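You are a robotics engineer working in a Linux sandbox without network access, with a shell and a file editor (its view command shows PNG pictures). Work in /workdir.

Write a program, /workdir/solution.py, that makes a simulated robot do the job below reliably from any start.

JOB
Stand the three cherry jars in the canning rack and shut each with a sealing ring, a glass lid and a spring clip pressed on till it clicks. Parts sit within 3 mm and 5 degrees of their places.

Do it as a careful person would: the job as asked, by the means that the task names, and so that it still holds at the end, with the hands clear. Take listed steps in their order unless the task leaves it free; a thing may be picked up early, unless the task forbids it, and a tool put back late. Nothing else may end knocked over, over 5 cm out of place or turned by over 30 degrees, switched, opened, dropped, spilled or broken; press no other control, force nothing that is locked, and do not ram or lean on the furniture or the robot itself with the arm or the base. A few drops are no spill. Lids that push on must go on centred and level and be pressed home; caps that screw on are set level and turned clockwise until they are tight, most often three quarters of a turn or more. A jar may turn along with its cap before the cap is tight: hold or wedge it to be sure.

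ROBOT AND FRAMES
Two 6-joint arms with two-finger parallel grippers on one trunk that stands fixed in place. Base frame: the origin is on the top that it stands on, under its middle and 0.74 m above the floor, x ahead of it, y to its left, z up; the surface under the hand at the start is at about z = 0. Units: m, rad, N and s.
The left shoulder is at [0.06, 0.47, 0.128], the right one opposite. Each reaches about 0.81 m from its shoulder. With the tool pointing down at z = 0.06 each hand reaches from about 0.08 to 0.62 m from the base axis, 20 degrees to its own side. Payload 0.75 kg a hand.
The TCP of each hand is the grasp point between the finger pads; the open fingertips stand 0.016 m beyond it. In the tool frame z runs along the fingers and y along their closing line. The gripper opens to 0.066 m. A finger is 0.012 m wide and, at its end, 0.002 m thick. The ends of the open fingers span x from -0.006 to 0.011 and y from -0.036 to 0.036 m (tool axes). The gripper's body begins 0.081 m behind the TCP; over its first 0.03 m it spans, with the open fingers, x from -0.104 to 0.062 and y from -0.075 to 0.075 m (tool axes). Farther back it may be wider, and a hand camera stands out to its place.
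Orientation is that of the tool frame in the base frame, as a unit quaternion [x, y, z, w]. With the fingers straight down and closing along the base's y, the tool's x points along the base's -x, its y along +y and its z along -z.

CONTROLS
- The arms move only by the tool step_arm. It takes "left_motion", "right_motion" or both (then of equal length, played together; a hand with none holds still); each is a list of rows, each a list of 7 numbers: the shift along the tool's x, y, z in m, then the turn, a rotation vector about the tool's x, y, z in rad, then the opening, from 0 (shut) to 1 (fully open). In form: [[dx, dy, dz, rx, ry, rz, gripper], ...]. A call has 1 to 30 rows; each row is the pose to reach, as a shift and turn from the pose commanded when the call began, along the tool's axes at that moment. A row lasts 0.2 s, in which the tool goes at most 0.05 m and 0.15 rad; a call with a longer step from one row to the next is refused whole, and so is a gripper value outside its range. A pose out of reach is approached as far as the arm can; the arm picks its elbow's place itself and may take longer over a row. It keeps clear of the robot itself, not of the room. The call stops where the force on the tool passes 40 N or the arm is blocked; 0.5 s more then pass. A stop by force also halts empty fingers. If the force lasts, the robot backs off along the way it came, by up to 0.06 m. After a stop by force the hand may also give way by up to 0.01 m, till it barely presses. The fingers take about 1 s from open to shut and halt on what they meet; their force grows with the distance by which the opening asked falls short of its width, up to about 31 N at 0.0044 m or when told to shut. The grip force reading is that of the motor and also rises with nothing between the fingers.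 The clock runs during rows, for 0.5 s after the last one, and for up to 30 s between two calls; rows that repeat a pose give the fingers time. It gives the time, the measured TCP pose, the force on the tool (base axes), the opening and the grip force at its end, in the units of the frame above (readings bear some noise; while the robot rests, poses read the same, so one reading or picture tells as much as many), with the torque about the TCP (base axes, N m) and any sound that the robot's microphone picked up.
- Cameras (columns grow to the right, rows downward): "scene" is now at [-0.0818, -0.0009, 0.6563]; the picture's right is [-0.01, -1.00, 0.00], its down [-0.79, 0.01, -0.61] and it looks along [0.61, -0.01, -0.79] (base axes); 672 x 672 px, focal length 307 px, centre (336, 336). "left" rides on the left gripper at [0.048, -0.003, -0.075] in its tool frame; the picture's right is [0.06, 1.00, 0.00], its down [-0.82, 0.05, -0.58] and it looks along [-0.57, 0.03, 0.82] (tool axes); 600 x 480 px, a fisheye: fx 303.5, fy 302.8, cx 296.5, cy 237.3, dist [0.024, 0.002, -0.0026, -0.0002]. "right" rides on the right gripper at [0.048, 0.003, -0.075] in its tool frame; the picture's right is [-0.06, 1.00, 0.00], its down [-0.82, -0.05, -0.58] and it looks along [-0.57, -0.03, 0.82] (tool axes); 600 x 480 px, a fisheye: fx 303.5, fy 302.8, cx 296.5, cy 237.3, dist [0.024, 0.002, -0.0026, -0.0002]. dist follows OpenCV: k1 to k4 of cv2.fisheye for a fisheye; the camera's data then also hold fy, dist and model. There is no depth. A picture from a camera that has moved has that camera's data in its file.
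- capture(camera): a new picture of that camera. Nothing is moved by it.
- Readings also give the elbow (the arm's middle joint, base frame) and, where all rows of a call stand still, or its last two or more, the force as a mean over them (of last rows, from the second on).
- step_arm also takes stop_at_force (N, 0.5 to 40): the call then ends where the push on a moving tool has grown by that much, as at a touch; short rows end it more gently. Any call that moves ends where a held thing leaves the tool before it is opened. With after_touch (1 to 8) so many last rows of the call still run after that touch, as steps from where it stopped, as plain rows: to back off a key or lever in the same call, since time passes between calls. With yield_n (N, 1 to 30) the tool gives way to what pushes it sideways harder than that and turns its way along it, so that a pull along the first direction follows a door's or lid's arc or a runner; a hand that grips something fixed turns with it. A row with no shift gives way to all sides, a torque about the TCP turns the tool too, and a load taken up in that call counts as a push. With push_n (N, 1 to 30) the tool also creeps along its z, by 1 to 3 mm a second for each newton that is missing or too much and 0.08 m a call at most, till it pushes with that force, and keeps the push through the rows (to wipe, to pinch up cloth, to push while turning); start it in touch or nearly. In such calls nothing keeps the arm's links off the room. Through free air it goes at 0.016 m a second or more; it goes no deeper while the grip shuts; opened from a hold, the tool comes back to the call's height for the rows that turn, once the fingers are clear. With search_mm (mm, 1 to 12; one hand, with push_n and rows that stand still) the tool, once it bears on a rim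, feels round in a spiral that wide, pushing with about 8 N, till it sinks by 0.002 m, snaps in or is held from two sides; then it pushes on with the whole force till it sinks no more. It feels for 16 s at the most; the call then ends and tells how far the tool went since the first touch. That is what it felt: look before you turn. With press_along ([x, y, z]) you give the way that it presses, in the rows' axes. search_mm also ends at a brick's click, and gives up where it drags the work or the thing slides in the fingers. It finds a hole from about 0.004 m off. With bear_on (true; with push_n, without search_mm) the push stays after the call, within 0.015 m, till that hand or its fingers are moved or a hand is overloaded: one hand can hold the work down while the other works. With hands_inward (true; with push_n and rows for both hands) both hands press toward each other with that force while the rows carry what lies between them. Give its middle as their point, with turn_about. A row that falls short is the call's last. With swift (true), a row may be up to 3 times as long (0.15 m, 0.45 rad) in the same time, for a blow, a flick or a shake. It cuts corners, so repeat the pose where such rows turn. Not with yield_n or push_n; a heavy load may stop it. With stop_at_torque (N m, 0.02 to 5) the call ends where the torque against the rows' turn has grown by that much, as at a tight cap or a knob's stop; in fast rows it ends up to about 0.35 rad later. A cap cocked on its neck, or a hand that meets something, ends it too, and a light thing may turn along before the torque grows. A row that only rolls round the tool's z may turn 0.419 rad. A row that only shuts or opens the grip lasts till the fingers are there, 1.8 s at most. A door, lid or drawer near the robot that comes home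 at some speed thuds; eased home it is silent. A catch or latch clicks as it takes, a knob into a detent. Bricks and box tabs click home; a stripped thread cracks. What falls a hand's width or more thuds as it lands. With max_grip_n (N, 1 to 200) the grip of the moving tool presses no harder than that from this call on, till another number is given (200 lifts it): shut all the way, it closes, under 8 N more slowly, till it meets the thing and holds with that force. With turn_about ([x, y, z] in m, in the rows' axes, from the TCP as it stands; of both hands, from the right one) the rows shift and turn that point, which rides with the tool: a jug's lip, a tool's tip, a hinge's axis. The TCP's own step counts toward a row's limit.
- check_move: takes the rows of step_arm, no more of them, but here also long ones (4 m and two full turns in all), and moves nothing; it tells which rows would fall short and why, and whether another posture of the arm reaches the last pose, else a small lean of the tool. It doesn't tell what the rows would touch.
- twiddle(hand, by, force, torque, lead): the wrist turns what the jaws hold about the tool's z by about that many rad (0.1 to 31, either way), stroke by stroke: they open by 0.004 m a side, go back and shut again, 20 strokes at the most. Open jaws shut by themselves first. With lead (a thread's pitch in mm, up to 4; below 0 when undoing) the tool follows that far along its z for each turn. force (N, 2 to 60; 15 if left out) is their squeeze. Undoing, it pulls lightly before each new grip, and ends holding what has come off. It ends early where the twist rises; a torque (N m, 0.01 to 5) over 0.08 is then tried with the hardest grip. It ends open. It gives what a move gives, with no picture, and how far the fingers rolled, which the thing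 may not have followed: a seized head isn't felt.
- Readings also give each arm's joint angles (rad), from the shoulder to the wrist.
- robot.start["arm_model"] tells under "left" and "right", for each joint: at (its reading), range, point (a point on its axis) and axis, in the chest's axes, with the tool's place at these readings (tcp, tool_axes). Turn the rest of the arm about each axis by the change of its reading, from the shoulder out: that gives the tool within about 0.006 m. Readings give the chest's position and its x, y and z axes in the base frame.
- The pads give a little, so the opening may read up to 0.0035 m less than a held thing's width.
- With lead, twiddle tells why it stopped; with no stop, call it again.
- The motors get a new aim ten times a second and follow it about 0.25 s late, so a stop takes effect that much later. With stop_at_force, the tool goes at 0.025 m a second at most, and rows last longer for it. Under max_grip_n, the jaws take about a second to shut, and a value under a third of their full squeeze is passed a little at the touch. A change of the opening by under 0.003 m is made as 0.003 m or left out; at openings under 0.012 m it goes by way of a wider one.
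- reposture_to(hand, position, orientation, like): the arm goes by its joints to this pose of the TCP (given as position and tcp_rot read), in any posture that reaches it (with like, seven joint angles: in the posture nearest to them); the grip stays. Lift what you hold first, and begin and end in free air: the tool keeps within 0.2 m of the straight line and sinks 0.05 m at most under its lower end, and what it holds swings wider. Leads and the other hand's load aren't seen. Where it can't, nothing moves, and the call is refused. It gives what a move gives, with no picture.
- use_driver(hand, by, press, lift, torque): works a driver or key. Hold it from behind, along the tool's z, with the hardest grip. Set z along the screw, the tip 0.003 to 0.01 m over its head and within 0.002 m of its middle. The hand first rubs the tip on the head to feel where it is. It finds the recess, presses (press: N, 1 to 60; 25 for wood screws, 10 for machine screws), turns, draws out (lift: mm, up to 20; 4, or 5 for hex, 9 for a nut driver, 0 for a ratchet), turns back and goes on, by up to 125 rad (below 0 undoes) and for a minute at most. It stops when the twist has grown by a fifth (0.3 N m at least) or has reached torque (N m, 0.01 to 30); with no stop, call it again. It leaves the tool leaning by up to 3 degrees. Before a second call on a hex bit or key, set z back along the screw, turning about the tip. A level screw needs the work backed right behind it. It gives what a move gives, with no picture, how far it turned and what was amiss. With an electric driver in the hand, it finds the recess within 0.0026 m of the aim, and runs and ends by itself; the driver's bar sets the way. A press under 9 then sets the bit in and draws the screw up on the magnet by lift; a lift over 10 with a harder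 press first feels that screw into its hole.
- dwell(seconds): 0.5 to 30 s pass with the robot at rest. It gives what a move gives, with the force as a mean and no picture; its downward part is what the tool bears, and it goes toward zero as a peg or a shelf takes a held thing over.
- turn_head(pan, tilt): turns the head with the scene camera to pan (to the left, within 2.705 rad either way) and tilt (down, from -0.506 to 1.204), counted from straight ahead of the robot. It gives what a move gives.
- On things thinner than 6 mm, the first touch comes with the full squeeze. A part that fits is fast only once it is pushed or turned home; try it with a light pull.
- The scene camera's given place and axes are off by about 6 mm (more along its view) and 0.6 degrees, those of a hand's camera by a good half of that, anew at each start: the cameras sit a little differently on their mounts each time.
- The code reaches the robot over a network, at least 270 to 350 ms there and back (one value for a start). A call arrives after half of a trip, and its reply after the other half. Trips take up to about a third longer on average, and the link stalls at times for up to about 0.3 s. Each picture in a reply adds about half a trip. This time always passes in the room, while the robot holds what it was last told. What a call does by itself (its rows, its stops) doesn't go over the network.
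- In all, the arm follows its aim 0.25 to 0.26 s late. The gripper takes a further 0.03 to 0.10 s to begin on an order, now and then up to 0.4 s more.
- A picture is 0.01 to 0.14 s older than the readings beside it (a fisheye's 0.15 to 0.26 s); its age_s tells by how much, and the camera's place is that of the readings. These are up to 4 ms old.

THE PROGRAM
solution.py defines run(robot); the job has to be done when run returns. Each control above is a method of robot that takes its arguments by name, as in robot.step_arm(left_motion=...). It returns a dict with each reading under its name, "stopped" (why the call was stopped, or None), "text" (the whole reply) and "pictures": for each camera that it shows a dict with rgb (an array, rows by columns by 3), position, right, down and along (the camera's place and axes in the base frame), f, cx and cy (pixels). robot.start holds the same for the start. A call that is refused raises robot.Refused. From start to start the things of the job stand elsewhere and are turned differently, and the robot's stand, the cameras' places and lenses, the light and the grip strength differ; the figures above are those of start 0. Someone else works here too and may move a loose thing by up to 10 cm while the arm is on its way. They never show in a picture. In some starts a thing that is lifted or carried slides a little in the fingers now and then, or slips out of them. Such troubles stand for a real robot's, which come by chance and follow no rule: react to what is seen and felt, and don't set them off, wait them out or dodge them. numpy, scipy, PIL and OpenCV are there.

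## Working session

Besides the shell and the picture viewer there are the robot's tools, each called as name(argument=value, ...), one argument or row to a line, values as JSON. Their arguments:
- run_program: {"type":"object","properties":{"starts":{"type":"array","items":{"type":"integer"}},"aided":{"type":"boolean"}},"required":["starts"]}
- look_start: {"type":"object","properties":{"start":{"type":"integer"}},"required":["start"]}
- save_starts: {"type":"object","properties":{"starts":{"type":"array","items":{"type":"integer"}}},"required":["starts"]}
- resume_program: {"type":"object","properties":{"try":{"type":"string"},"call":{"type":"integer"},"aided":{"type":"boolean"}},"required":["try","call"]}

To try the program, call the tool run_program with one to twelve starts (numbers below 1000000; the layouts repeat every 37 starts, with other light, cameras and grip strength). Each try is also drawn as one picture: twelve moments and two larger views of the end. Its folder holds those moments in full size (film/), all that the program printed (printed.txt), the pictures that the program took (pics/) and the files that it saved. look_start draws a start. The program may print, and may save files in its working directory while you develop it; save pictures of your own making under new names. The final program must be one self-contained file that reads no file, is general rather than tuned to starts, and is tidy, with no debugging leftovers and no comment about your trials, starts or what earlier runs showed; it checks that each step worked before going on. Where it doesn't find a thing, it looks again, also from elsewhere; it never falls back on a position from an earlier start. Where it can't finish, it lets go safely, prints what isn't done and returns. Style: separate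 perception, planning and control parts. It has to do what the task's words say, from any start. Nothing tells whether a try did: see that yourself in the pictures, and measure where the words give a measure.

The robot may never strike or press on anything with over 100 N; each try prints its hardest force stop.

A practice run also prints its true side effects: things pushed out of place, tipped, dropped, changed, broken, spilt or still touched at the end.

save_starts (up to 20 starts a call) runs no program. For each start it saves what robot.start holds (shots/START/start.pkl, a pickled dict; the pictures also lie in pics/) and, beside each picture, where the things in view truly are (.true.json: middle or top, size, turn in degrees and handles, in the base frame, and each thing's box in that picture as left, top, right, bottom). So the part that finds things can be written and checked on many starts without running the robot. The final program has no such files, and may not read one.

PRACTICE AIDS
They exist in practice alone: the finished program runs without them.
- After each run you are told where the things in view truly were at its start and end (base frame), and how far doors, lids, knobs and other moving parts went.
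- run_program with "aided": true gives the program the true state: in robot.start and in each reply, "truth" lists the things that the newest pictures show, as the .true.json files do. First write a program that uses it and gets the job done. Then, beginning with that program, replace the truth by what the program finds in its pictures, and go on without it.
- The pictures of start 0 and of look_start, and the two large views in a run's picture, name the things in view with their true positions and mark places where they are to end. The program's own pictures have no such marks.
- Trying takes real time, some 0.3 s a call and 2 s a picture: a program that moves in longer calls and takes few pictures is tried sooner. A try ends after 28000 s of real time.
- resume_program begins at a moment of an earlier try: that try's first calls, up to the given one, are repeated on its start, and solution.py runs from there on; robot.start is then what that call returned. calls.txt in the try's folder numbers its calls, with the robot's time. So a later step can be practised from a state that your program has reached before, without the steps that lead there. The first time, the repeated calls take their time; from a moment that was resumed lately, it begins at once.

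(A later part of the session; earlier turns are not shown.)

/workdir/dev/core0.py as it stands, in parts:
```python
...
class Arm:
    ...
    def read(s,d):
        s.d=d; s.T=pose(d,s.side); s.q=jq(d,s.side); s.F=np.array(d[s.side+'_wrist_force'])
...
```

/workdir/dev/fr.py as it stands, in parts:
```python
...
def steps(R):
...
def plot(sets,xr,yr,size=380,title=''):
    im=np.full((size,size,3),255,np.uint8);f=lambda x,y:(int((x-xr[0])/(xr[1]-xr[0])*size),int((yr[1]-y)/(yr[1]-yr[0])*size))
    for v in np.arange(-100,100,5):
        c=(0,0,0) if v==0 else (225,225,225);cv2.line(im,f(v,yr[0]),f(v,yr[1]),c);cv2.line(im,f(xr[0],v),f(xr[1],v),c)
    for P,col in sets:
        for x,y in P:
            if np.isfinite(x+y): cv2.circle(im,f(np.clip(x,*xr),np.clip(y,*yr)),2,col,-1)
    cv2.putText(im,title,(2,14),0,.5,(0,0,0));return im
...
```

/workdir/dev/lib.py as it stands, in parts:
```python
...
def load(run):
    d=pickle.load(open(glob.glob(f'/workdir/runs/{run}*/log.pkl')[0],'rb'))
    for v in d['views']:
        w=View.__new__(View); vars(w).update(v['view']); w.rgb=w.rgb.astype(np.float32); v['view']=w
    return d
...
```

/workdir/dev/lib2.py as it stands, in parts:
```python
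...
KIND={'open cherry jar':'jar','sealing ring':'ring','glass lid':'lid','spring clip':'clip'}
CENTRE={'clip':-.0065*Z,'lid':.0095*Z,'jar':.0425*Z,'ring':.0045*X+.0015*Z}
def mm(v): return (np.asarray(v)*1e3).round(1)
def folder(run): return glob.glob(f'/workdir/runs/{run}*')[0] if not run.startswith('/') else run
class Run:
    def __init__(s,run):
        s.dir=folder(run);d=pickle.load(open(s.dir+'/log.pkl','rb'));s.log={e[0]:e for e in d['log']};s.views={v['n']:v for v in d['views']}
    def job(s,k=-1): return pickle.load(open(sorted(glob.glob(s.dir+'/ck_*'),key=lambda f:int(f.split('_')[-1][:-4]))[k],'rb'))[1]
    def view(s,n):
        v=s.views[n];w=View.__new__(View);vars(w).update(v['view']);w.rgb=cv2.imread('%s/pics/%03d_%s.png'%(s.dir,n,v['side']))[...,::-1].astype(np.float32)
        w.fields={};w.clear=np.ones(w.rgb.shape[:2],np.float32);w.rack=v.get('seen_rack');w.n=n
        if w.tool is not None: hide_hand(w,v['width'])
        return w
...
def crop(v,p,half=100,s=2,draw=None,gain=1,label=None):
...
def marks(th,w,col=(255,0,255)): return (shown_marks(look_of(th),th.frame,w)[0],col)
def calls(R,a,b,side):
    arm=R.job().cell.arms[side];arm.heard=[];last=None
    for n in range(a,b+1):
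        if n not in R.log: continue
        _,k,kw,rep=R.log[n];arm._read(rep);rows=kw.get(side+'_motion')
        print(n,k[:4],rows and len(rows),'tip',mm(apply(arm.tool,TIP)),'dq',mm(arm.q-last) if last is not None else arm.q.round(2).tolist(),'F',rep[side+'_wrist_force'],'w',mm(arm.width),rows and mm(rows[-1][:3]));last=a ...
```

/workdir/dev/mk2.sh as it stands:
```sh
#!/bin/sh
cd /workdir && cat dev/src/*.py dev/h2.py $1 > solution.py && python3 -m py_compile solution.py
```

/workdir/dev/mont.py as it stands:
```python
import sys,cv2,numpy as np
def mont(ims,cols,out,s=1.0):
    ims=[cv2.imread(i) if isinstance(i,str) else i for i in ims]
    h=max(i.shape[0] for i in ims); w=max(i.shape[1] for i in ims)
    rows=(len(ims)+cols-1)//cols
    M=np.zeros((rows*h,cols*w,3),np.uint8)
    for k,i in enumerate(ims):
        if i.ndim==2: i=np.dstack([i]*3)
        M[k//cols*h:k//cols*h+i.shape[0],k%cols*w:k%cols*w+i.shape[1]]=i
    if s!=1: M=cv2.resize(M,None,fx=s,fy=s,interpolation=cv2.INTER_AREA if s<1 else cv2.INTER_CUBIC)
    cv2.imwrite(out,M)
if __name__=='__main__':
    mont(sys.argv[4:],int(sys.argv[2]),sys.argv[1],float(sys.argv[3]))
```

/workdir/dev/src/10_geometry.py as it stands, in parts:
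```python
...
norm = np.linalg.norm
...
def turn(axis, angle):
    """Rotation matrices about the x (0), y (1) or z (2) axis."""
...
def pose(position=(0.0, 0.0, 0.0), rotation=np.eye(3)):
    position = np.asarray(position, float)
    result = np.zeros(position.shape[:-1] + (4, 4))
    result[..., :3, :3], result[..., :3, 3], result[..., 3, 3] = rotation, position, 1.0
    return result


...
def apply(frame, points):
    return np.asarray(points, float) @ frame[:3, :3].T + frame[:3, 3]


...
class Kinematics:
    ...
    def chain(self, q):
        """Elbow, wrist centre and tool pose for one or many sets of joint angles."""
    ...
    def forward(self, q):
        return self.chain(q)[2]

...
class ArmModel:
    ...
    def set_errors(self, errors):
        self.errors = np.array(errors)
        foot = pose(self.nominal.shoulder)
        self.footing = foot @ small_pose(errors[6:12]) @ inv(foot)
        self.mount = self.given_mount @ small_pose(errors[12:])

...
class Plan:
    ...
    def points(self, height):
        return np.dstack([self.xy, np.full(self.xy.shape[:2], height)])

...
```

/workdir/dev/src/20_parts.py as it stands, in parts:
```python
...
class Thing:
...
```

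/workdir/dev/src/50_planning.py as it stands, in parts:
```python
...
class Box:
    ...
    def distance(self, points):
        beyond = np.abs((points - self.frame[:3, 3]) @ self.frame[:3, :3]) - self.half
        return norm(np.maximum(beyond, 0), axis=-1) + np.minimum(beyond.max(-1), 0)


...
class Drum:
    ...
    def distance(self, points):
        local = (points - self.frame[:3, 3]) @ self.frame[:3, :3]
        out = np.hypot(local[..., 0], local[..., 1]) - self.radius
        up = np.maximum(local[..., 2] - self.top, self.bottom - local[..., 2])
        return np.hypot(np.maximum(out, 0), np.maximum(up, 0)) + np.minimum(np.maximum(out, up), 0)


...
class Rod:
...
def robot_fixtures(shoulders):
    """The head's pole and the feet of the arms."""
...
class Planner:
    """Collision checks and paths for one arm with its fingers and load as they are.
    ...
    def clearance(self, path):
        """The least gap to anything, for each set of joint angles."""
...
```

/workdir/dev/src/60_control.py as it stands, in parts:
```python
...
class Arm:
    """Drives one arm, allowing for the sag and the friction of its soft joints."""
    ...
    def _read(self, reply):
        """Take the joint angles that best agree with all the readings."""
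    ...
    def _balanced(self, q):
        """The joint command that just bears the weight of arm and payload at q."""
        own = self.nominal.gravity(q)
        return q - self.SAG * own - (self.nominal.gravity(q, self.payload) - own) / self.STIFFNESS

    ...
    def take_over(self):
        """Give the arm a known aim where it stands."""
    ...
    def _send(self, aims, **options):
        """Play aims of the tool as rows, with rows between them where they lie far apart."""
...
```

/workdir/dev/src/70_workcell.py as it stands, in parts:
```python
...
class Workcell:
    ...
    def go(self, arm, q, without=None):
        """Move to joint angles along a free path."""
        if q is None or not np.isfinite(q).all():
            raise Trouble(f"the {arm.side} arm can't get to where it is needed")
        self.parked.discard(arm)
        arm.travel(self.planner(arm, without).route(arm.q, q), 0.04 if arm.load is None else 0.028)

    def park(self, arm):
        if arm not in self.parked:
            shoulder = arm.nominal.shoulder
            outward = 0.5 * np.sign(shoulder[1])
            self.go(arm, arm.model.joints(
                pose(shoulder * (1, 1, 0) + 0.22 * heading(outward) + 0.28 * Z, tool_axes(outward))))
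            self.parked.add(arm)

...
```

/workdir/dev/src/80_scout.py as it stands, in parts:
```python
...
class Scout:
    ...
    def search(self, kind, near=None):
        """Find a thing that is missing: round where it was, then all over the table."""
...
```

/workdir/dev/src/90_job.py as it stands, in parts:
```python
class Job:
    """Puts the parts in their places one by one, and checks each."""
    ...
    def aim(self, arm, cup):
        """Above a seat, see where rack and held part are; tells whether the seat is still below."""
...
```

```bash
cd /workdir && cut -c12-200 runs/029_start0/trace.txt | head -70; python3 -c "
import pickle,collections,re
O=pickle.load(open('runs/029_start0/probe.pkl','rb'))
print(len(O));
for q,t in O[:8]: print(len(q),t[:300])
print(collections.Counter(re.sub(r'[-\d.]+','#',t)[-200:][:0]+'|'.join(sorted(set(re.findall(r'row \d+: ([^;]*)',t)))) for q,t in O))
"
```

```text
pose [1.05, 0.62, 1.0, -0.39, 1.12, -2.32]
 hop [-1.2  0.8 -3. ]
   down 0 [ 0.1  0.5 -3.2] [  0.2  -0.7  12.8  -2.8 -15.2   4.8] 0
   down 1 [-0.1 -0.2 -4.1] [ -0.4   0.   13.7  -2.1 -13.4   5.2] [  0.    0.   15.4  -3.5 -15.8   7.2]
 hop [-1.   0.9 -1.2]
   down 1 [ 0.3  0.7 -1.7] [  0.1  -0.5   7.6  -2.5 -11.2   4.8] [  0.    0.   15.3  -3.1 -15.2   7. ]
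   down 0 [ 0.4  1.1 -2.4] [  0.1   0.2   9.1  -2.6 -14.3   7.4] 0
 hop [0.  1.  2.3]
   down 0 [ 0.   0.2 -4. ] [  0.1  -0.3  14.4  -2.9 -15.3   7.7] 0
   down 1 [ 0.3  0.1 -3.1] [ -0.3  -0.   10.9  -2.9 -12.4   4.9] [  0.    0.   15.3  -3.2 -15.4   6.8]
 hop [0.1 0.1 0.2]
   down 0 [-0.1  0.6 -4.4] [  0.   -0.3  15.9  -1.7 -18.8   5.1] 0
   down 1 [-0.2  0.4 -5. ] [  0.2  -0.1  17.3  -2.8 -18.9   8.6] [  0.    0.   15.4  -3.4 -15.7   7. ]
 hop [0.6 0.8 0.2]
   down 1 [-0.5  0.3 -3.7] [  0.3  -0.2  12.6   0.3 -13.3   0.4] [  0.    0.   15.2  -2.8 -15.2   6.5]
   down 0 [ 0.   0.5 -4. ] [ -0.3   0.   13.8  -1.  -16.4   5.2] 0
 hop [-0.1 -0.2 -0.7]
   down 1 [ 0.1  0.4 -4.1] [  0.1  -0.6  15.4  -3.4 -17.6   7.2] [  0.    0.   15.3  -3.1 -15.4   6.9]
   down 0 [-0.5 -0.  -6.7] [  0.1  -0.4  23.4  -3.1 -23.2   9.3] 0
pose [0.95, 0.36, 1.32, 0.0, 1.46, -0.99]
 hop [-0.2 -0.  -1.3]
   down 1 [-0.1 -0.4 -4.7] [  0.1  -0.6  16.8  -0.8 -17.7   0.1] [  0.    0.   15.2   0.  -17.5   0. ]
   down 0 [-0.1 -0.1 -4.4] [  0.    0.5  14.2   0.  -16.3   0.1] 0
 hop [-1.2  1.1  1.1]
   down 1 [ 0.3 -0.2 -5. ] [ -0.6   0.1  16.6  -0.2 -19.   -0.3] [  0.    0.   15.2   0.  -17.3   0. ]
   down 0 [-0.3  0.  -5.3] [  0.9   0.   17.8  -1.  -20.3   0.4] 0
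 hop [ 0.   0.5 -0.3]
   down 1 [ 0.  -0.1 -4. ] [ -0.1  -0.2  13.9  -0.  -15.8  -0. ] [  0.    0.   15.2   0.  -17.3   0. ]
   down 0 [ 0.  -0.1 -4.9] [  0.3  -0.   16.6  -1.2 -19.2   0.2] 0
 hop [-1.1  1.7  0.4]
   down 1 [-0.   0.2 -3.4] [  0.2  -1.2  13.5   0.1 -16.    0. ] [  0.    0.   15.2   0.  -17.3   0. ]
   down 0 [ 0.3  0.6 -3. ] [ -0.3  -0.   10.5   1.1 -15.5  -0.3] 0
 hop [-0.1 -0.3  0.3]
   down 1 [-0.4 -0.3 -5. ] [  0.7  -0.3  17.1  -0.9 -17.4   0.4] [  0.    0.   15.2   0.  -17.3   0. ]
   down 0 [-0.4 -0.4 -5.6] [ -0.1   0.1  18.8   0.6 -19.7  -0.7] 0
 hop [-1.3  0.1  1.3]
   down 0 [ 0.2  0.3 -3.3] [  0.    0.5  10.4   0.  -13.6  -0. ] 0
   down 1 [ 0.3  0.4 -2.6] [ -0.7  -0.7  10.1   1.7 -13.9  -0.4] [  0.    0.   15.2   0.  -17.5   0. ]
pose [1.04, 0.65, 0.97, 0.17, 0.95, -0.3]
 hop [-1.6  1.2 -2.4]
   down 1 [-0.4  0.6 -2.4] [  0.1  -0.1  10.1   5.5 -12.5  -2. ] [  0.    0.   15.6   2.2 -16.6  -3.4]
   down 0 [ 0.4  0.  -3. ] [ -0.2  -0.3  11.8   0.6 -14.1  -0.2] 0
 hop [-1.3  1.1 -0. ]
   down 0 [ 0.7  0.5 -2.7] [  0.2  -0.2  11.8  -0.5 -17.2  -0.3] 0
   down 1 [ 0.6  0.3 -3.6] [  0.1  -0.1  14.2  -0.  -18.7   0.3] [  0.    0.   15.7   2.2 -17.   -3.4]
 hop [-1.1  1.   0.1]
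   down 1 [ 0.5  0.1 -4.2] [  0.1  -0.3  16.1   0.2 -19.1  -0.1] [  0.    0.   15.5   2.1 -16.3  -3.4]
   down 0 [ 0.9  1.1 -0.5] [ -0.1   0.1   5.4   0.9 -14.1  -1.1] 0
 hop [-1.   1.2  2.7]
   down 1 [ 0.8  0.2 -3.1] [ -0.2  -0.4  12.9  -0.2 -17.    0.3] [  0.    0.   15.4   1.9 -15.9  -3.2]
   down 0 [-0.9  0.2 -5.8] [  0.7   0.2  19.1   5.1 -18.9  -2.1] 0
 hop [-1.2  1.1  3.1]
   down 0 [ 0.1  0.2 -3.7] [  0.1  -0.1  13.6   1.7 -15.6  -1.6] 0
   down 1 [ 0.2 -0.2 -6. ] [ -0.2   0.5  19.5   1.9 -20.6  -2.2] [  0.    0.   15.6   2.1 -16.6  -3.3]
 hop [-0.5 -0.  -2.8]
   down 0 [ 0.4 -0.4 -6.1] [ -0.    0.2  20.5   0.1 -21.7  -0.1] 0
   down 1 [ 0.2  0.4 -3.8] [  0.   -0.3  15.8   2.9 -20.6  -4. ] [  0.    0.   16.1   2.4 -18.2  -3.4]
pose [0.92, nan, nan, nan, nan, nan]
TROUBLE the right arm can't get to where it is needed ['experiment', 'go']
most recent call last):
ution.py", line 2099, in run
lobals().get('experiment') or _run)(SPY)
~~~~~~~~~~~~~~~~~~~~~~~~~~~~~~~~~~~^^^^^
ution.py", line 2130, in experiment
',q.round(2).tolist());C.go(A,q)
                       ~~~~^^^^^
ution.py", line 1555, in go
rouble(f"the {arm.side} arm can't get to where it is needed")
Trouble: the right arm can't get to where it is needed
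calls 173 pics 0 real 300 cpu 3
210
27 every row is in reach
27 right hand would fall short: row 17, 18, 19, 20, 21, 22, 23, 24, 25, 26, 27 (row 17: the arm would meet the robot's body; short by 0.008 m and 0.0 rad; no clear posture reaches the last pose from here)
27 right hand would fall short: row 21, 22, 23, 24, 25, 26, 27 (row 21: the arm would meet the robot's body; short by 0.011 m and 0.0 rad; no clear posture reaches the last pose from here)
27 right hand would fall short: row 19, 20, 21, 22, 23, 24, 25, 26, 27 (row 19: the arm would meet the robot's body; short by 0.009 m and 0.0 rad; no clear posture reaches the last pose from here)
26 right hand would fall short: row 20, 21, 22, 23, 24, 25, 26 (row 20: the arm would meet the robot's body; short by 0.012 m and 0.0 rad; no clear posture reaches the last pose from here)
27 every row is in reach
27 right hand would fall short: row 26, 27 (row 26: the arm would meet the robot's body; short by 0.011 m and 0.0 rad; no clear posture reaches the last pose from here)
27 right hand would fall short: row 17, 18, 19, 20, 21, 22, 23, 24, 25, 26, 27 (row 17: the arm would meet the robot's body; short by 0.005 m and 0.0 rad; no clear posture reaches the last pose from here)
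Counter({"the arm would meet the robot's body": 168, '': 42})
```

```bash
cd /workdir/dev && cat > sc.py <<'E'
from lib2 import *
import re
O=pickle.load(open('../runs/029_start0/probe.pkl','rb'));J=Run('027').job();M=J.cell.models['right'];M.set_errors(0*M.errors);K=M.nominal
good=[];bad=[];lastok=[]
for q,t in O:
    m=re.search(r'row (\d+)',t) if 'short' in t else None
    k=int(m.group(1))-1 if m else len(q)
    good+=list(q[:k])
    if m: bad.append(q[k])
good=np.array(good);bad=np.array(bad)
if __name__=='__main__':
    P=Planner(M,robot_fixtures([K.shoulder]))
    c=P.clearance(bad);print('clearance at first bad',np.percentile(c,[0,10,25,50,75,90,100])*1e3)
    for k in np.argsort(-c)[:25]:
        q=bad[k];e,w,Tl=K.chain(q);H=apply(Tl,P.points);r=norm((H-K.shoulder)[:,:2],axis=1);i=r.argmin()
        print('%.0f'%(c[k]*1e3),q.round(2).tolist(),'tip r %.0f z %.0f'%(norm((Tl[:3,3]-K.shoulder)[:2])*1e3,Tl[2,3]*1e3),'nearest pt',mm(P.points[i]),'r %.0f z %.0f'%(r[i]*1e3,H[i,2]*1e3),'upper %.0f'%(1e3*Rod(K.shoulder,e,0).distance(H).min()))
E
python3 sc.py
```

```text
clearance at first bad [-38.6 -26.5 -18.3  -0.5   8.3  15.   34.9]
35 [0.59, -0.18, 2.46, 0.09, 1.4, 0.12] tip r 130 z 67 nearest pt [  9. -36.  16.] r 109 z 58 upper 112
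27 [0.72, -0.04, 2.47, -0.4, 1.44, -0.37] tip r 145 z 64 nearest pt [ 19.5  55.7 -26. ] r 101 z 96 upper 103
26 [-0.11, -0.23, 2.5, 0.24, 1.38, -2.79] tip r 134 z 70 nearest pt [-118.   24.  -96.] r 84 z 214 upper 86
25 [1.47, -0.06, 2.5, -0.47, 1.4, -0.43] tip r 153 z 64 nearest pt [ 29.  65. -52.] r 101 z 121 upper 101
22 [1.09, -0.43, 2.68, -0.0, 0.88, 0.62] tip r 162 z 36 nearest pt [ 29. -65. -52.] r 108 z 88 upper 108
21 [1.4, -0.25, 2.52, -0.21, 1.39, 2.83] tip r 124 z 70 nearest pt [-118.  -24.  -96.] r 73 z 214 upper 76
21 [-0.84, -0.4, 2.81, 1.3, 0.67, 1.1] tip r 248 z 64 nearest pt [-118.  -24. -135.] r 99 z 73 upper 113
21 [-0.28, -0.31, 2.52, -0.07, 1.33, -0.14] tip r 129 z 69 nearest pt [ 62.  12. -72.] r 98 z 159 upper 100
20 [-0.43, -0.1, 2.52, 0.5, 1.41, -2.69] tip r 151 z 68 nearest pt [-28.  65. -52.] r 96 z 125 upper 96
19 [-0.01, -0.24, 2.61, 0.41, 1.01, 0.79] tip r 171 z 34 nearest pt [ 22. -78. -75.] r 96 z 111 upper 97
19 [1.08, -0.13, 2.56, -0.42, 1.15, 2.6] tip r 162 z 35 nearest pt [-22. -78. -75.] r 102 z 111 upper 103
19 [-0.51, -0.33, 2.54, 0.29, 1.24, 0.64] tip r 154 z 69 nearest pt [ 29. -65. -52.] r 94 z 128 upper 94
18 [0.71, -0.47, 2.71, -0.0, 0.9, 0.51] tip r 153 z 36 nearest pt [ 62. -12. -92.] r 95 z 128 upper 95
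18 [0.26, -0.1, 2.72, 0.98, 1.01, -2.53] tip r 205 z 33 nearest pt [ 22.  78. -98.] r 99 z 86 upper 106
16 [-1.19, -0.13, 2.58, 0.63, 1.31, 0.55] tip r 168 z 64 nearest pt [ 22. -78. -75.] r 93 z 132 upper 93
16 [0.31, -0.34, 2.64, 0.24, 0.92, 1.07] tip r 171 z 35 nearest pt [ 22. -78. -75.] r 93 z 113 upper 94
15 [0.66, -0.26, 2.55, -0.4, 1.29, -0.6] tip r 153 z 67 nearest pt [ 22.  78. -75.] r 92 z 143 upper 93
15 [-0.4, -0.36, 2.65, 0.25, 0.91, 1.16] tip r 170 z 35 nearest pt [ 22. -78. -98.] r 92 z 136 upper 92
15 [-0.4, -0.35, 2.55, 0.31, 1.23, 0.67] tip r 153 z 69 nearest pt [ 22. -78. -75.] r 92 z 146 upper 92
15 [0.47, -0.24, 2.61, -0.37, 1.04, -0.71] tip r 162 z 34 nearest pt [ 22.  78. -75.] r 92 z 111 upper 93
14 [-0.23, 0.03, 2.55, 0.56, 1.25, -2.74] tip r 161 z 33 nearest pt [-22.  78. -75.] r 101 z 101 upper 104
14 [-0.41, -0.26, 2.71, 0.7, 0.93, 0.91] tip r 185 z 32 nearest pt [-22. -78. -98.] r 91 z 104 upper 94
13 [-0.24, -0.48, 2.59, 0.12, 1.2, -2.58] tip r 140 z 71 nearest pt [-118.   24.  -96.] r 75 z 189 upper 85
13 [-0.26, -0.44, 2.73, 0.0, 0.85, -0.58] tip r 152 z 27 nearest pt [ 62.  12. -92.] r 97 z 119 upper 98
13 [-0.34, -0.39, 2.66, 0.0, 0.88, -1.34] tip r 171 z 36 nearest pt [ 22.  78. -98.] r 90 z 134 upper 90
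```

```bash
cd /workdir/dev && cat > tr.py <<'E'
from fr import *
R=Run('029');J=Run('027').job();R.job=lambda:J;S=[s for s in steps(R) if s['side']=='right' and s['n']>12]
K=J.cell.arms['right'].nominal;rec=[]
for s in S:
    C=s['C'];d=C-(s['q0']-Arm.SAG*s['g']);
    if np.abs(d[:,:3]).max()>.002 or np.abs(d).max()<.001: continue
    f=Arm.FRICTION+Arm.LOAD_FRICTION*np.abs(s['g'])
    if len(C)==3 and np.abs(C[0]-C[-1]).max()<1e-5: mode=0;D=np.sign(d[-1])*2*(np.abs(d[-1])-f)
    elif len(C)==5: mode=1;D=np.sign(d[-1])*(np.abs(d[-1])-f)
    elif len(C)==3: mode=2;D=d[-1]
    else: mode=3;D=np.sign(d[-1])*(np.abs(d[-1])-f)
    for j in(3,4):
        if abs(d[-1,j])>.0008: rec.append((mode,j,D[j],(s['q']-s['q0'])[j]))
rec=np.array(rec);ims=[]
for m in range(4):
    for j in (3,4):
        r=rec[(rec[:,0]==m)&(rec[:,1]==j)];x=np.abs(r[:,2])*1e3;y=r[:,3]*np.sign(r[:,2])*1e3
        print(m,j,len(r),'fit',np.polyfit(x,y,1),'rms err %.1f'%np.sqrt(np.mean((y-x)**2)),'res %.1f'%np.std(y-np.polyval(np.polyfit(x,y,1),x)))
    ims.append(plot([(np.c_[np.abs(r[:,2]),r[:,3]*np.sign(r[:,2])]*1e3,c) for r,c in((rec[(rec[:,0]==m)&(rec[:,1]==3)],(0,0,255)),(rec[(rec[:,0]==m)&(rec[:,1]==4)],(255,0,0)))],(-2,15),(-2,15),280,'mode %d'%m))
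mont(ims,4,'../v/a.png')
E
python3 tr.py
```

```text
0 3 16 fit [-0.5  4. ] rms err 4.3 res 2.9
0 4 16 fit [0.3 0.9] rms err 4.0 res 3.7
1 3 17 fit [0.7 0.7] rms err 3.2 res 3.1
1 4 16 fit [-1.2  6.6] rms err 4.2 res 2.0
2 3 16 fit [0.7 1.3] rms err 2.7 res 2.6
2 4 15 fit [ 0.8 -0.6] rms err 3.5 res 3.3
3 3 12 fit [ 1.3 -0.9] rms err 1.2 res 1.0
3 4 15 fit [0.  5.7] rms err 4.1 res 3.1
```

View /workdir/v/a.png

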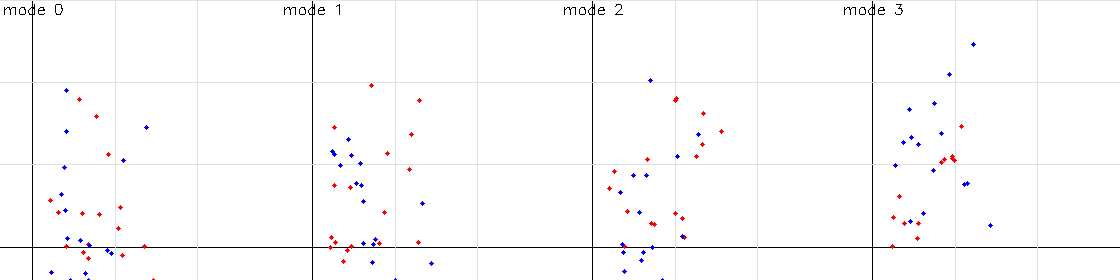

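```bash
cd /workdir && cat > dev/x14.py <<'E'
def experiment(robot):
    J=Job(robot);C=J.cell
    for a in C.arms.values(): a.take_over()
    for a in C.arms.values(): C.park(a)
    rng=np.random.default_rng(0);C.unexplored=[Box(pose(),(1,1,.09))]
    A=C.arms['right'];K=A.nominal;REC=[]
    def repo(c):
        A.aim=K.forward(c);A._read(robot.reposture_to(hand=A.side,position=A.aim[:3,3].tolist(),orientation=Rotation.from_matrix(A.aim[:3,:3]).as_quat().tolist(),like=np.insert(c*K.sign,2,0.).tolist()))
    for q in ([1.05, 0.62, 1.0, -0.39, 1.12, -2.32],[0.95, 0.36, 1.32, 0.0, 1.46, -0.99]):
        q=np.array(q);C.go(A,q)
        for mode in (0,1):
            for k in range(70):
                d=rng.uniform(-1,1,6)*((0,0,0,12,12,12) if k%2 else (7,25,16,0,0,0))*1e-3;d=np.where(np.abs(A.q-q)>.02,np.abs(d)*np.sign(q-A.q),d);q0=A.q;c=A._balanced(q0)+d;t=robot.clock
                repo(c) if mode else A._send([K.forward(c)]*2)
                REC.append((mode,d,A.q-q0,robot.clock-t,q))
            pickle.dump(REC,open('rec.pkl','wb'))
E
dev/mk2.sh dev/x14.py
```

```text
(no output)
```

run_program(
  starts=[0],
  aided=true,
)

```text
start 0: the program ran to its end; ended at 347 s after 287 calls; force stops 0; side effects: none; picture: runs/030_start0/film.png
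truly, at the start (base frame, m): canning rack middle [0.379, 0.043, 0.023], turned -82.0 degrees; open cherry jar middle [0.161, 0.165, 0.042], turned 170.0 degrees; sealing ring middle [0.348, -0.159, 0.022], turned -89.0 degrees; glass lid middle [0.198, -0.282, 0.01], turned 170.0 degrees; open cherry jar middle [0.147, 0.328, 0.042], turned 149.0 degrees; sealing ring middle [0.35, -0.249, 0.022], turned -89.0 degrees; glass lid middle [0.216, -0.439, 0.01], turned -70.0 degrees; open cherry jar middle [0.295, 0.379, 0.042], turned -119.0 degrees; sealing ring middle [0.352, -0.339, 0.022], turned -89.0 degrees; glass lid middle [0.561, -0.272, 0.01], turned -164.0 degrees; spring clip middle [0.401, 0.525, 0.007], turned 107.0 degrees; spring clip middle [0.323, 0.215, 0.012], turned 167.0 degrees; spring clip middle [0.318, 0.49, 0.011], turned -45.0 degrees; ring board middle [0.395, -0.247, 0.011], turned -89.0 degrees; clip board middle [0.388, 0.345, 0.019], turned -90.0 degrees; leaflet middle [0.652, 0.021, 0.133], turned -94.0 degrees
truly, at the end (base frame, m): canning rack middle [0.379, 0.043, 0.023], turned -82.0 degrees; open cherry jar middle [0.161, 0.165, 0.042], turned 170.0 degrees; sealing ring middle [0.348, -0.159, 0.022], turned -89.0 degrees; glass lid middle [0.198, -0.282, 0.01], turned 170.0 degrees; open cherry jar middle [0.147, 0.328, 0.042], turned 149.0 degrees; sealing ring middle [0.35, -0.249, 0.022], turned -89.0 degrees; glass lid middle [0.216, -0.439, 0.01], turned -70.0 degrees; open cherry jar middle [0.295, 0.379, 0.042], turned -119.0 degrees; sealing ring middle [0.352, -0.339, 0.022], turned -89.0 degrees; glass lid middle [0.561, -0.272, 0.01], turned -164.0 degrees; spring clip middle [0.401, 0.525, 0.007], turned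 107.0 degrees; spring clip middle [0.323, 0.215, 0.012], turned 167.0 degrees; spring clip middle [0.318, 0.49, 0.011], turned -45.0 degrees; ring board middle [0.395, -0.247, 0.011], turned -89.0 degrees; leaflet middle [0.652, 0.021, 0.133], turned -94.0 degrees; clip board middle [0.388, 0.345, 0.019], turned -90.0 degrees
```

```bash
cd /workdir/dev && cat > tr2.py <<'E'
from fr import *
REC=pickle.load(open(folder('030')+'/rec.pkl','rb'));ims=[]
for m in (0,1):
    print('time',np.mean([r[3] for r in REC if r[0]==m]))
    for j in range(6):
        ims.append(plot([([(r[1][j]*1e3,r[2][j]*1e3) for r in REC if r[0]==m and r[4][0]==q0],c) for q0,c in((1.05,(0,0,255)),(.95,(255,0,0)))],(-25,25) if j in(1,2) else (-13,13),(-25,25) if j in(1,2) else (-13,13),250,'m%d j%d'%(m,j)))
mont(ims,6,'../v/a.png')
E
python3 tr2.py
```

```text
time 1.2592857142857143
time 1.067857142857143
```

View /workdir/v/a.png

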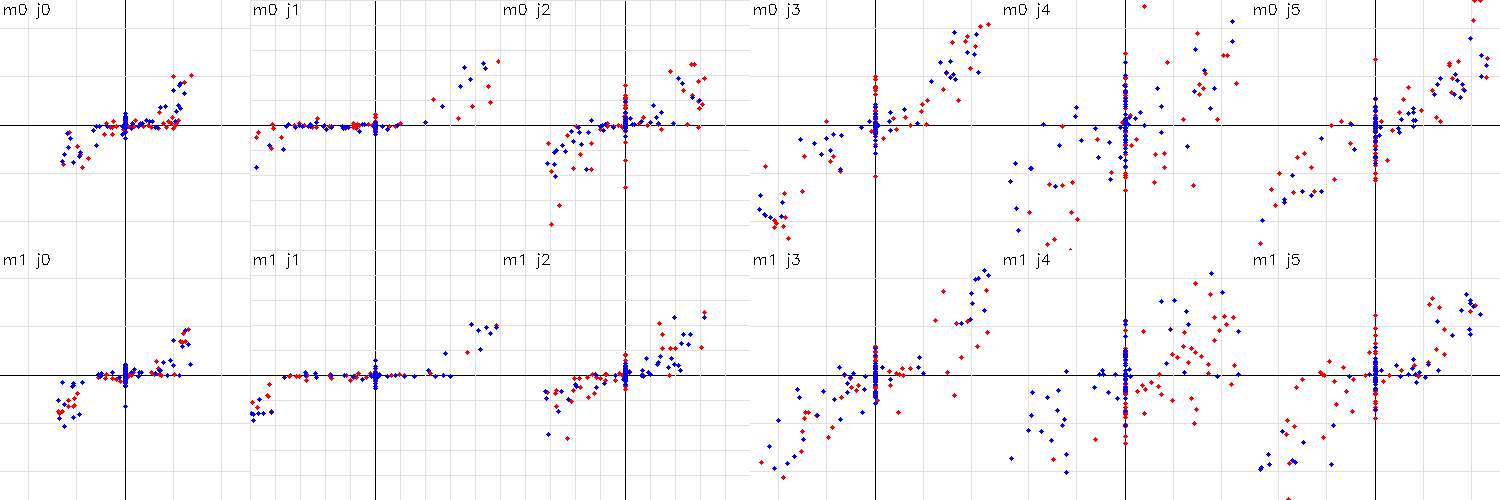

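```bash
cd /workdir
python3 -c "
exec(open('dev/lib2.py').read())
R=Run('027')
calls(R,236,241,'right');calls(R,317,322,'right')
ims=[]
for n in (639,645,648,651,654,657,661,674):
    w=R.view(n);t=[t for t in R.views[n]['truth'] if t['name']=='glass lid' and t['centre'][2]>.05][0]
    ims.append(crop(w,t['centre'],85,2.2,label=str(n)))
mont(ims,4,'v/a.png')
"
```

```text
236 step 3 tip [437.1  18.7  97.2] dq [0.77, 0.61, 1.16, 0.48, 0.94, 2.38] F [6.4, 5.4, 0.3] w 9.0 [-2.3 -0.3  0. ]
237 step 3 tip [436.9  18.6  97.1] dq [ 0.1 -0.4  1.1  0.  -0.2 -0.1] F [6.3, 5.9, 0.6] w 9.0 [-0.1 -0.   0.1]
238 step 4 tip [437.   20.4  93.2] dq [ -0.    3.2  12.4  15.9 -22.5 -18.9] F [2.7, 1.5, 7.0] w 9.0 [-8.6  1.3 14.2]
239 step 3 tip [437.9  21.1  93. ] dq [-0.2  1.   1.   2.6 -6.8 -4.2] F [-3.2, -2.9, 5.2] w 9.0 [ 1.1 -0.   1.4]
240 step 3 tip [437.3  21.4  92.9] dq [-0.2  0.6 -0.3  3.8  1.9 -1.7] F [3.0, 1.9, 0.5] w 22.0 [  9.3   0.1 -10.7]
241 step 7 tip [437.8  20.6 115.2] dq [ -0.  -17.7 -46.  -25.4  57.4  40.6] F [0.5, 1.4, -5.8] w 22.0 [ 21.1  -3.7 -28.7]
317 step 3 tip [315.   71.4 100.9] dq [1.18, 0.63, 1.04, -0.15, 1.15, -2.51] F [-1.0, -3.6, -1.9] w 9.1 [-0.1 -2.2 -0.3]
318 step 3 tip [315.9  70.  100.7] dq [ 0.   0.3  0.  -6.7  4.9  0.6] F [-2.4, -4.3, -2.0] w 9.1 [ 0.7  2.  -0.9]
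319 step 5 tip [317.2  71.8  93.6] dq [  0.9   6.6  14.6  -8.8 -28.   15.8] F [2.0, 2.2, 5.1] w 9.1 [-6.3  2.  18.1]
320 step 3 tip [317.2  72.7  93.7] dq [ 0.2 -0.   0.7  0.7 -5.1 -0.5] F [-2.3, -7.0, -1.3] w 9.1 [ 4.7 -1.8 -7.5]
321 step 3 tip [318.   72.9  95.6] dq [-0.   0.1 -5.7 -2.6  4.5  3.7] F [-1.4, -6.1, -1.5] w 22.1 [ 2.3 -1.2 -2.9]
322 step 7 tip [317.9  73.3 118.7] dq [  0.3  -3.3 -72.6   7.5  78.3 -16.7] F [1.5, 1.0, -5.1] w 22.1 [ 13.6  -2.9 -34.8][ WARN:0@0.330] global loadsave.cpp:275 findDecoder imread_('/workdir/runs/027_start0/pics/639_right.png'): can't open/read file: check file path/integrity
Traceback (most recent call last):
  File "<string>", line 7, in <module>
    w=R.view(n);t=[t for t in R.views[n]['truth'] if t['name']=='glass lid' and t['centre'][2]>.05][0]
  File "<string>", line 16, in view
TypeError: 'NoneType' object is not subscriptable
```

View /workdir/v/a.png

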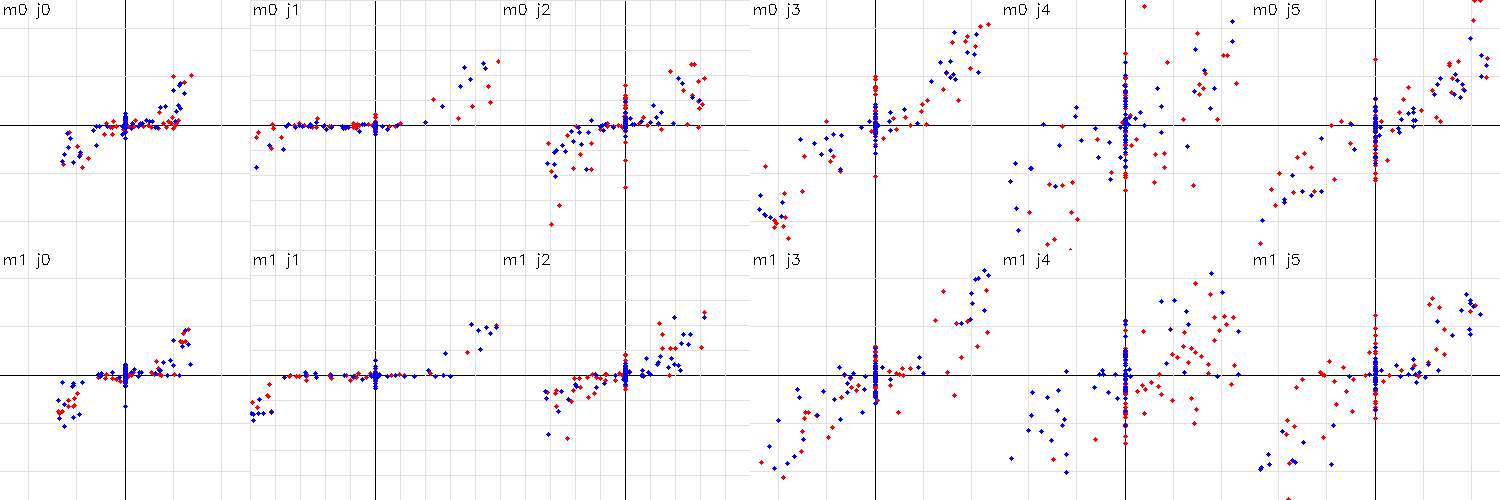

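```bash
cd /workdir && ls runs/027_start0/pics | grep png | tail -75 | tr '\n' ' '; ls runs/027_start0/pics | wc -l; python3 -c "
exec(open('dev/lib2.py').read())
R=Run('027');print([n for n in R.views if n>380])"
```

```text
469_right.png 473_right.png 487_right.png 490_right.png 496_right.png 499_right.png 503_right.png 515_right.png 518_right.png 524_right.png 527_right.png 531_right.png 540_right.png 544_right.png 548_right.png 565_right.png 568_right.png 573_right.png 581_right.png 584_right.png 588_right.png 605_right.png 608_right.png 612_right.png 629_right.png 633_right.png 637_right.png 644_right.png 647_right.png 651_right.png 669_right.png 672_right.png 676_right.png 694_right.png 701_right.png 704_right.png 707_right.png 710_right.png 713_right.png 717_right.png 730_right.png 743_right.png 746_right.png 749_right.png 752_right.png 755_right.png 759_right.png 775_right.png 783_right.png 786_right.png 789_right.png 792_right.png 795_right.png 799_right.png 802_right.png 805_right.png 809_right.png 812_right.png 815_right.png 819_right.png 831_right.png 834_right.png 838_right.png 857_right.png 871_right.png 885_right.png 894_right.png 903_right.png 906_right.png 910_right.png 926_right.png 938_right.png 941_right.png 944_right.png 948_scene.png 324
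[386, 395, 398, 401, 404, 408, 418, 421, 425, 438, 441, 447, 450, 454, 465, 468, 474, 477, 481, 490, 493, 497, 514, 517, 521, 529, 532, 536, 552, 555, 559, 576, 579, 583, 590, 593, 597, 614, 617, 621, 639, 645, 648, 651, 654, 657, 661, 674, 686, 689, 692, 695, 698, 702, 718, 725, 728, 731, 734, 737, 741, 744, 747, 751, 754, 757, 761, 772, 775, 779, 798, 811, 825, 834, 843, 846, 850, 865, 877, 880, 883, 887]
```

```bash
cd /workdir && python3 - <<'E'
s=open('dev/lib2.py').read()
s=s.replace("s.views={v['n']:v for v in d['views']}","s.views={v['n']:v for v in d['views']};s.files=dict(zip(s.views,sorted([f for f in glob.glob(s.dir+'/pics/*.png') if '/000_' not in f],key=lambda f:int(f.split('/')[-1].split('_')[0]))[-len(s.views):]))")
s=s.replace("cv2.imread('%s/pics/%03d_%s.png'%(s.dir,n,v['side']))","cv2.imread(s.files[n])")
open('dev/lib2.py','w').write(s)
E
python3 -c "
exec(open('dev/lib2.py').read())
R=Run('027')
ims=[]
for n in (639,645,648,651,654,657,661,674):
    w=R.view(n);t=[t for t in R.views[n]['truth'] if t['name']=='glass lid' and t['centre'][2]>.05][0]
    ims.append(crop(w,t['centre'],85,2.2,label=str(n)))
mont(ims,4,'v/a.png')
"
```

```text
(no output)
```

View /workdir/v/a.png

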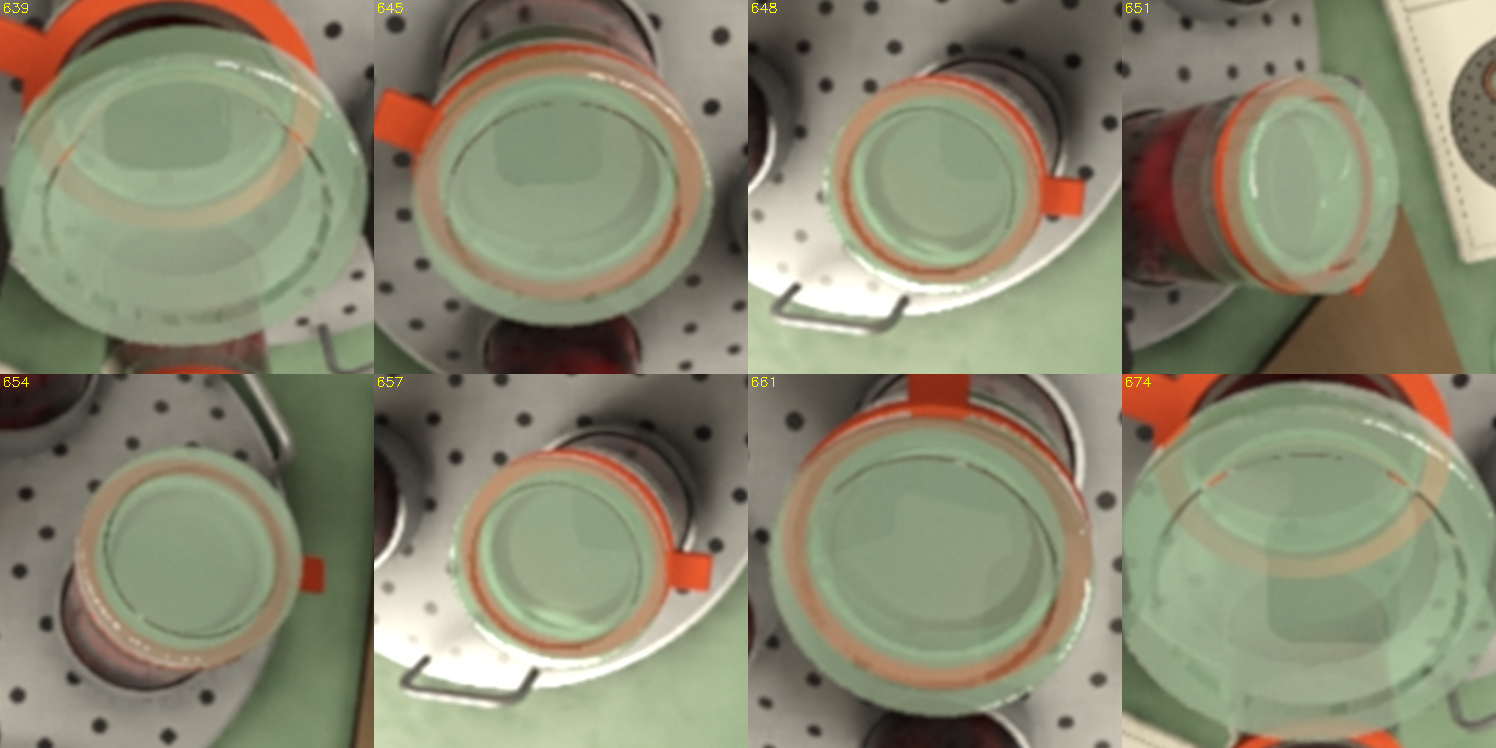

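```bash
cd /workdir && cat >> dev/lib2.py <<'E'
def truth_thing(R,n,kind,near,yaw=0.):
    v=R.views[n];C=[t for t in v['truth'] if KIND.get(t['name'])==kind];t=min(C,key=lambda t:norm(near-np.array(t['centre'])))
    rk=[t for w in R.views.values() for t in w['truth'] if t['name']=='canning rack' and w['n']<=n][-1]
    g=((v.get('seen_rack') if v.get('seen_rack') is not None else v['rack'])[:3,3]-rk['centre'])*[1,1,0]
    Rm=turn(2,yaw);return Thing(kind,pose(np.array(t['centre'])+g-Rm@CENTRE[kind],Rm)),t
E
python3 -c "
exec(open('dev/lib2.py').read())
R=Run('027')
ims=[]
for n,p in ((116,(.356,-.012,.09)),(152,(.438,.055,.09)),(195,(.342,.095,.09)),(129,(.356,-.014,.05)),(132,(.356,-.014,.05)),(210,(.343,.092,.05))):
    w=R.view(n);th,t=truth_thing(R,n,'jar',np.array(p))
    ims.append(crop(w,apply(th.frame,.075*Z),*((170,1.4) if n<200 and n not in(132,) else (79.4,3)),draw=[marks(th,w,(0,255,255))],label=str(n)))
print(t)
mont(ims,3,'v/a.png')
"
```

```text
{'name': 'open cherry jar', 'centre': [0.342, 0.092, 0.052], 'size': [0.056, 0.056, 0.085], 'yaw': 179.0, 'tilt': 0, 'foot_top_z': [0.01, 0.095]}
```

View /workdir/v/a.png

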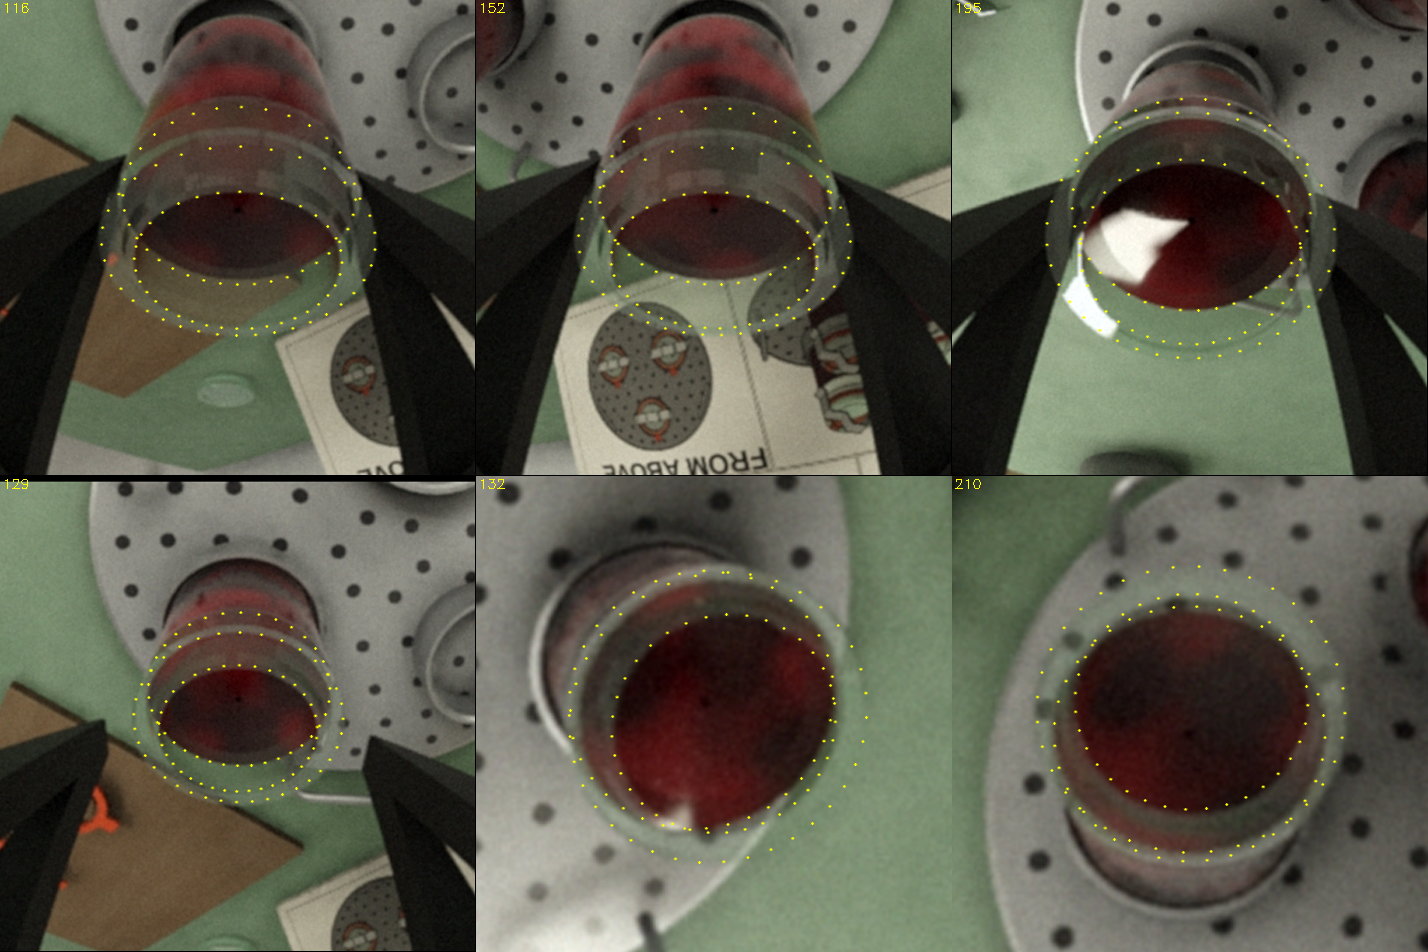

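```bash
cd /workdir && cat dev/lib.py | head -50; ls dev
```

```text
import sys,pickle,glob,json
sys.path.insert(0,'/workdir/dev')
exec(''.join(open(f).read() for f in sorted(glob.glob('/workdir/dev/src/*.py'))))
from mont import mont
np.set_printoptions(precision=4,suppress=True,linewidth=200)
deg=np.degrees
def load(run):
    d=pickle.load(open(glob.glob(f'/workdir/runs/{run}*/log.pkl')[0],'rb'))
    for v in d['views']:
        w=View.__new__(View); vars(w).update(v['view']); w.rgb=w.rgb.astype(np.float32); v['view']=w
    return d
def bgr(v): return np.ascontiguousarray(np.clip(v.rgb,0,255).astype(np.uint8)[...,::-1])
def crop(v,p,half=100,s=2,draw=None,gain=1):
    c=v.project(np.array(p)); M=np.array([[s,0,-s*(c[0]-half)],[0,s,-s*(c[1]-half)]])
    im=cv2.warpAffine(np.clip(bgr(v)*float(gain),0,255).astype(np.uint8),M,(int(2*half*s),int(2*half*s)),flags=cv2.INTER_CUBIC)
    for pts,col in (draw or []):
        px=v.project(pts).reshape(-1,2)@M[:,:2].T+M[:,2]
        for x in px:
            if np.all(np.abs(x)<5000): cv2.circle(im,tuple(np.rint(x*8).astype(int).tolist()),6,col,-1,cv2.LINE_AA,3)
    return im
exec(open('/workdir/dev/harness.py').read());exec(open('/workdir/dev/exp_common.py').read())
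class SPY: n=0
DATA=sorted(glob.glob('/workdir/runs/02[45]_start*'),key=lambda p:int(p.split('start')[1]))
def data(p):
    d=load(p.split('/')[-1]+'/../'+p.split('/')[-1]) if 0 else pickle.load(open(p+'/log.pkl','rb'))
    for v in d['views']:
        w=View.__new__(View); vars(w).update(v['view']); w.rgb=w.rgb.astype(np.float32); v['view']=w
    d.update(pickle.load(open(p+'/world.pkl','rb')));d['start']=int(p.split('start')[1]);return d
def prep(w):
    w.fields={};w.clear=np.ones(w.rgb.shape[:2],np.float32)
    if hasattr(w,'tool'):
        P=finger_points(w.width)
        for s in(-1,1): w.hide(apply(w.tool,P[P[:,1]*s>=0]))
        w.clear[400:]=0
    return w
def marks(kind,frame,w,col=(255,0,255)): 
    L=LOOKS[kind];return (shown_marks(L,frame,w)[0],col)
def true_frame(t):
    n=t['name'];c=t['centre'];y=rad(t['yaw'])
    if n in KIND: return as_thing(t).frame
    if n=='leaflet': return flat_pose(*c[:2],0,y+np.pi/2)@pose(-.0965*X)
    return flat_pose(*c[:2],0,y)
a.py
an1.py
an10.py
an11.py
an2.py
an3.py
an4.py
an5.py
an6.py
an7.py
an8.py
an9.py
base0.py
build.py
core0.py
crop.py
crops.py
e.py
exp_common.py
fake.py
fr.py
fr2.py
h2.py
harness.py
kin0.py
layouts.py
lib.py
lib2.py
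list.py
mk.sh
mk2.sh
mont.py
p0.py
p1.py
p2.py
p3.py
p4.py
q1.py
sc.py
sol.py
src
src_old1
tr.py
tr2.py
v
x1.py
x10.py
x11.py
x12.py
x13.py
x14.py
x2.py
x3.py
x4.py
x5.py
x6.py
x7.py
x8.py
x9.py
```

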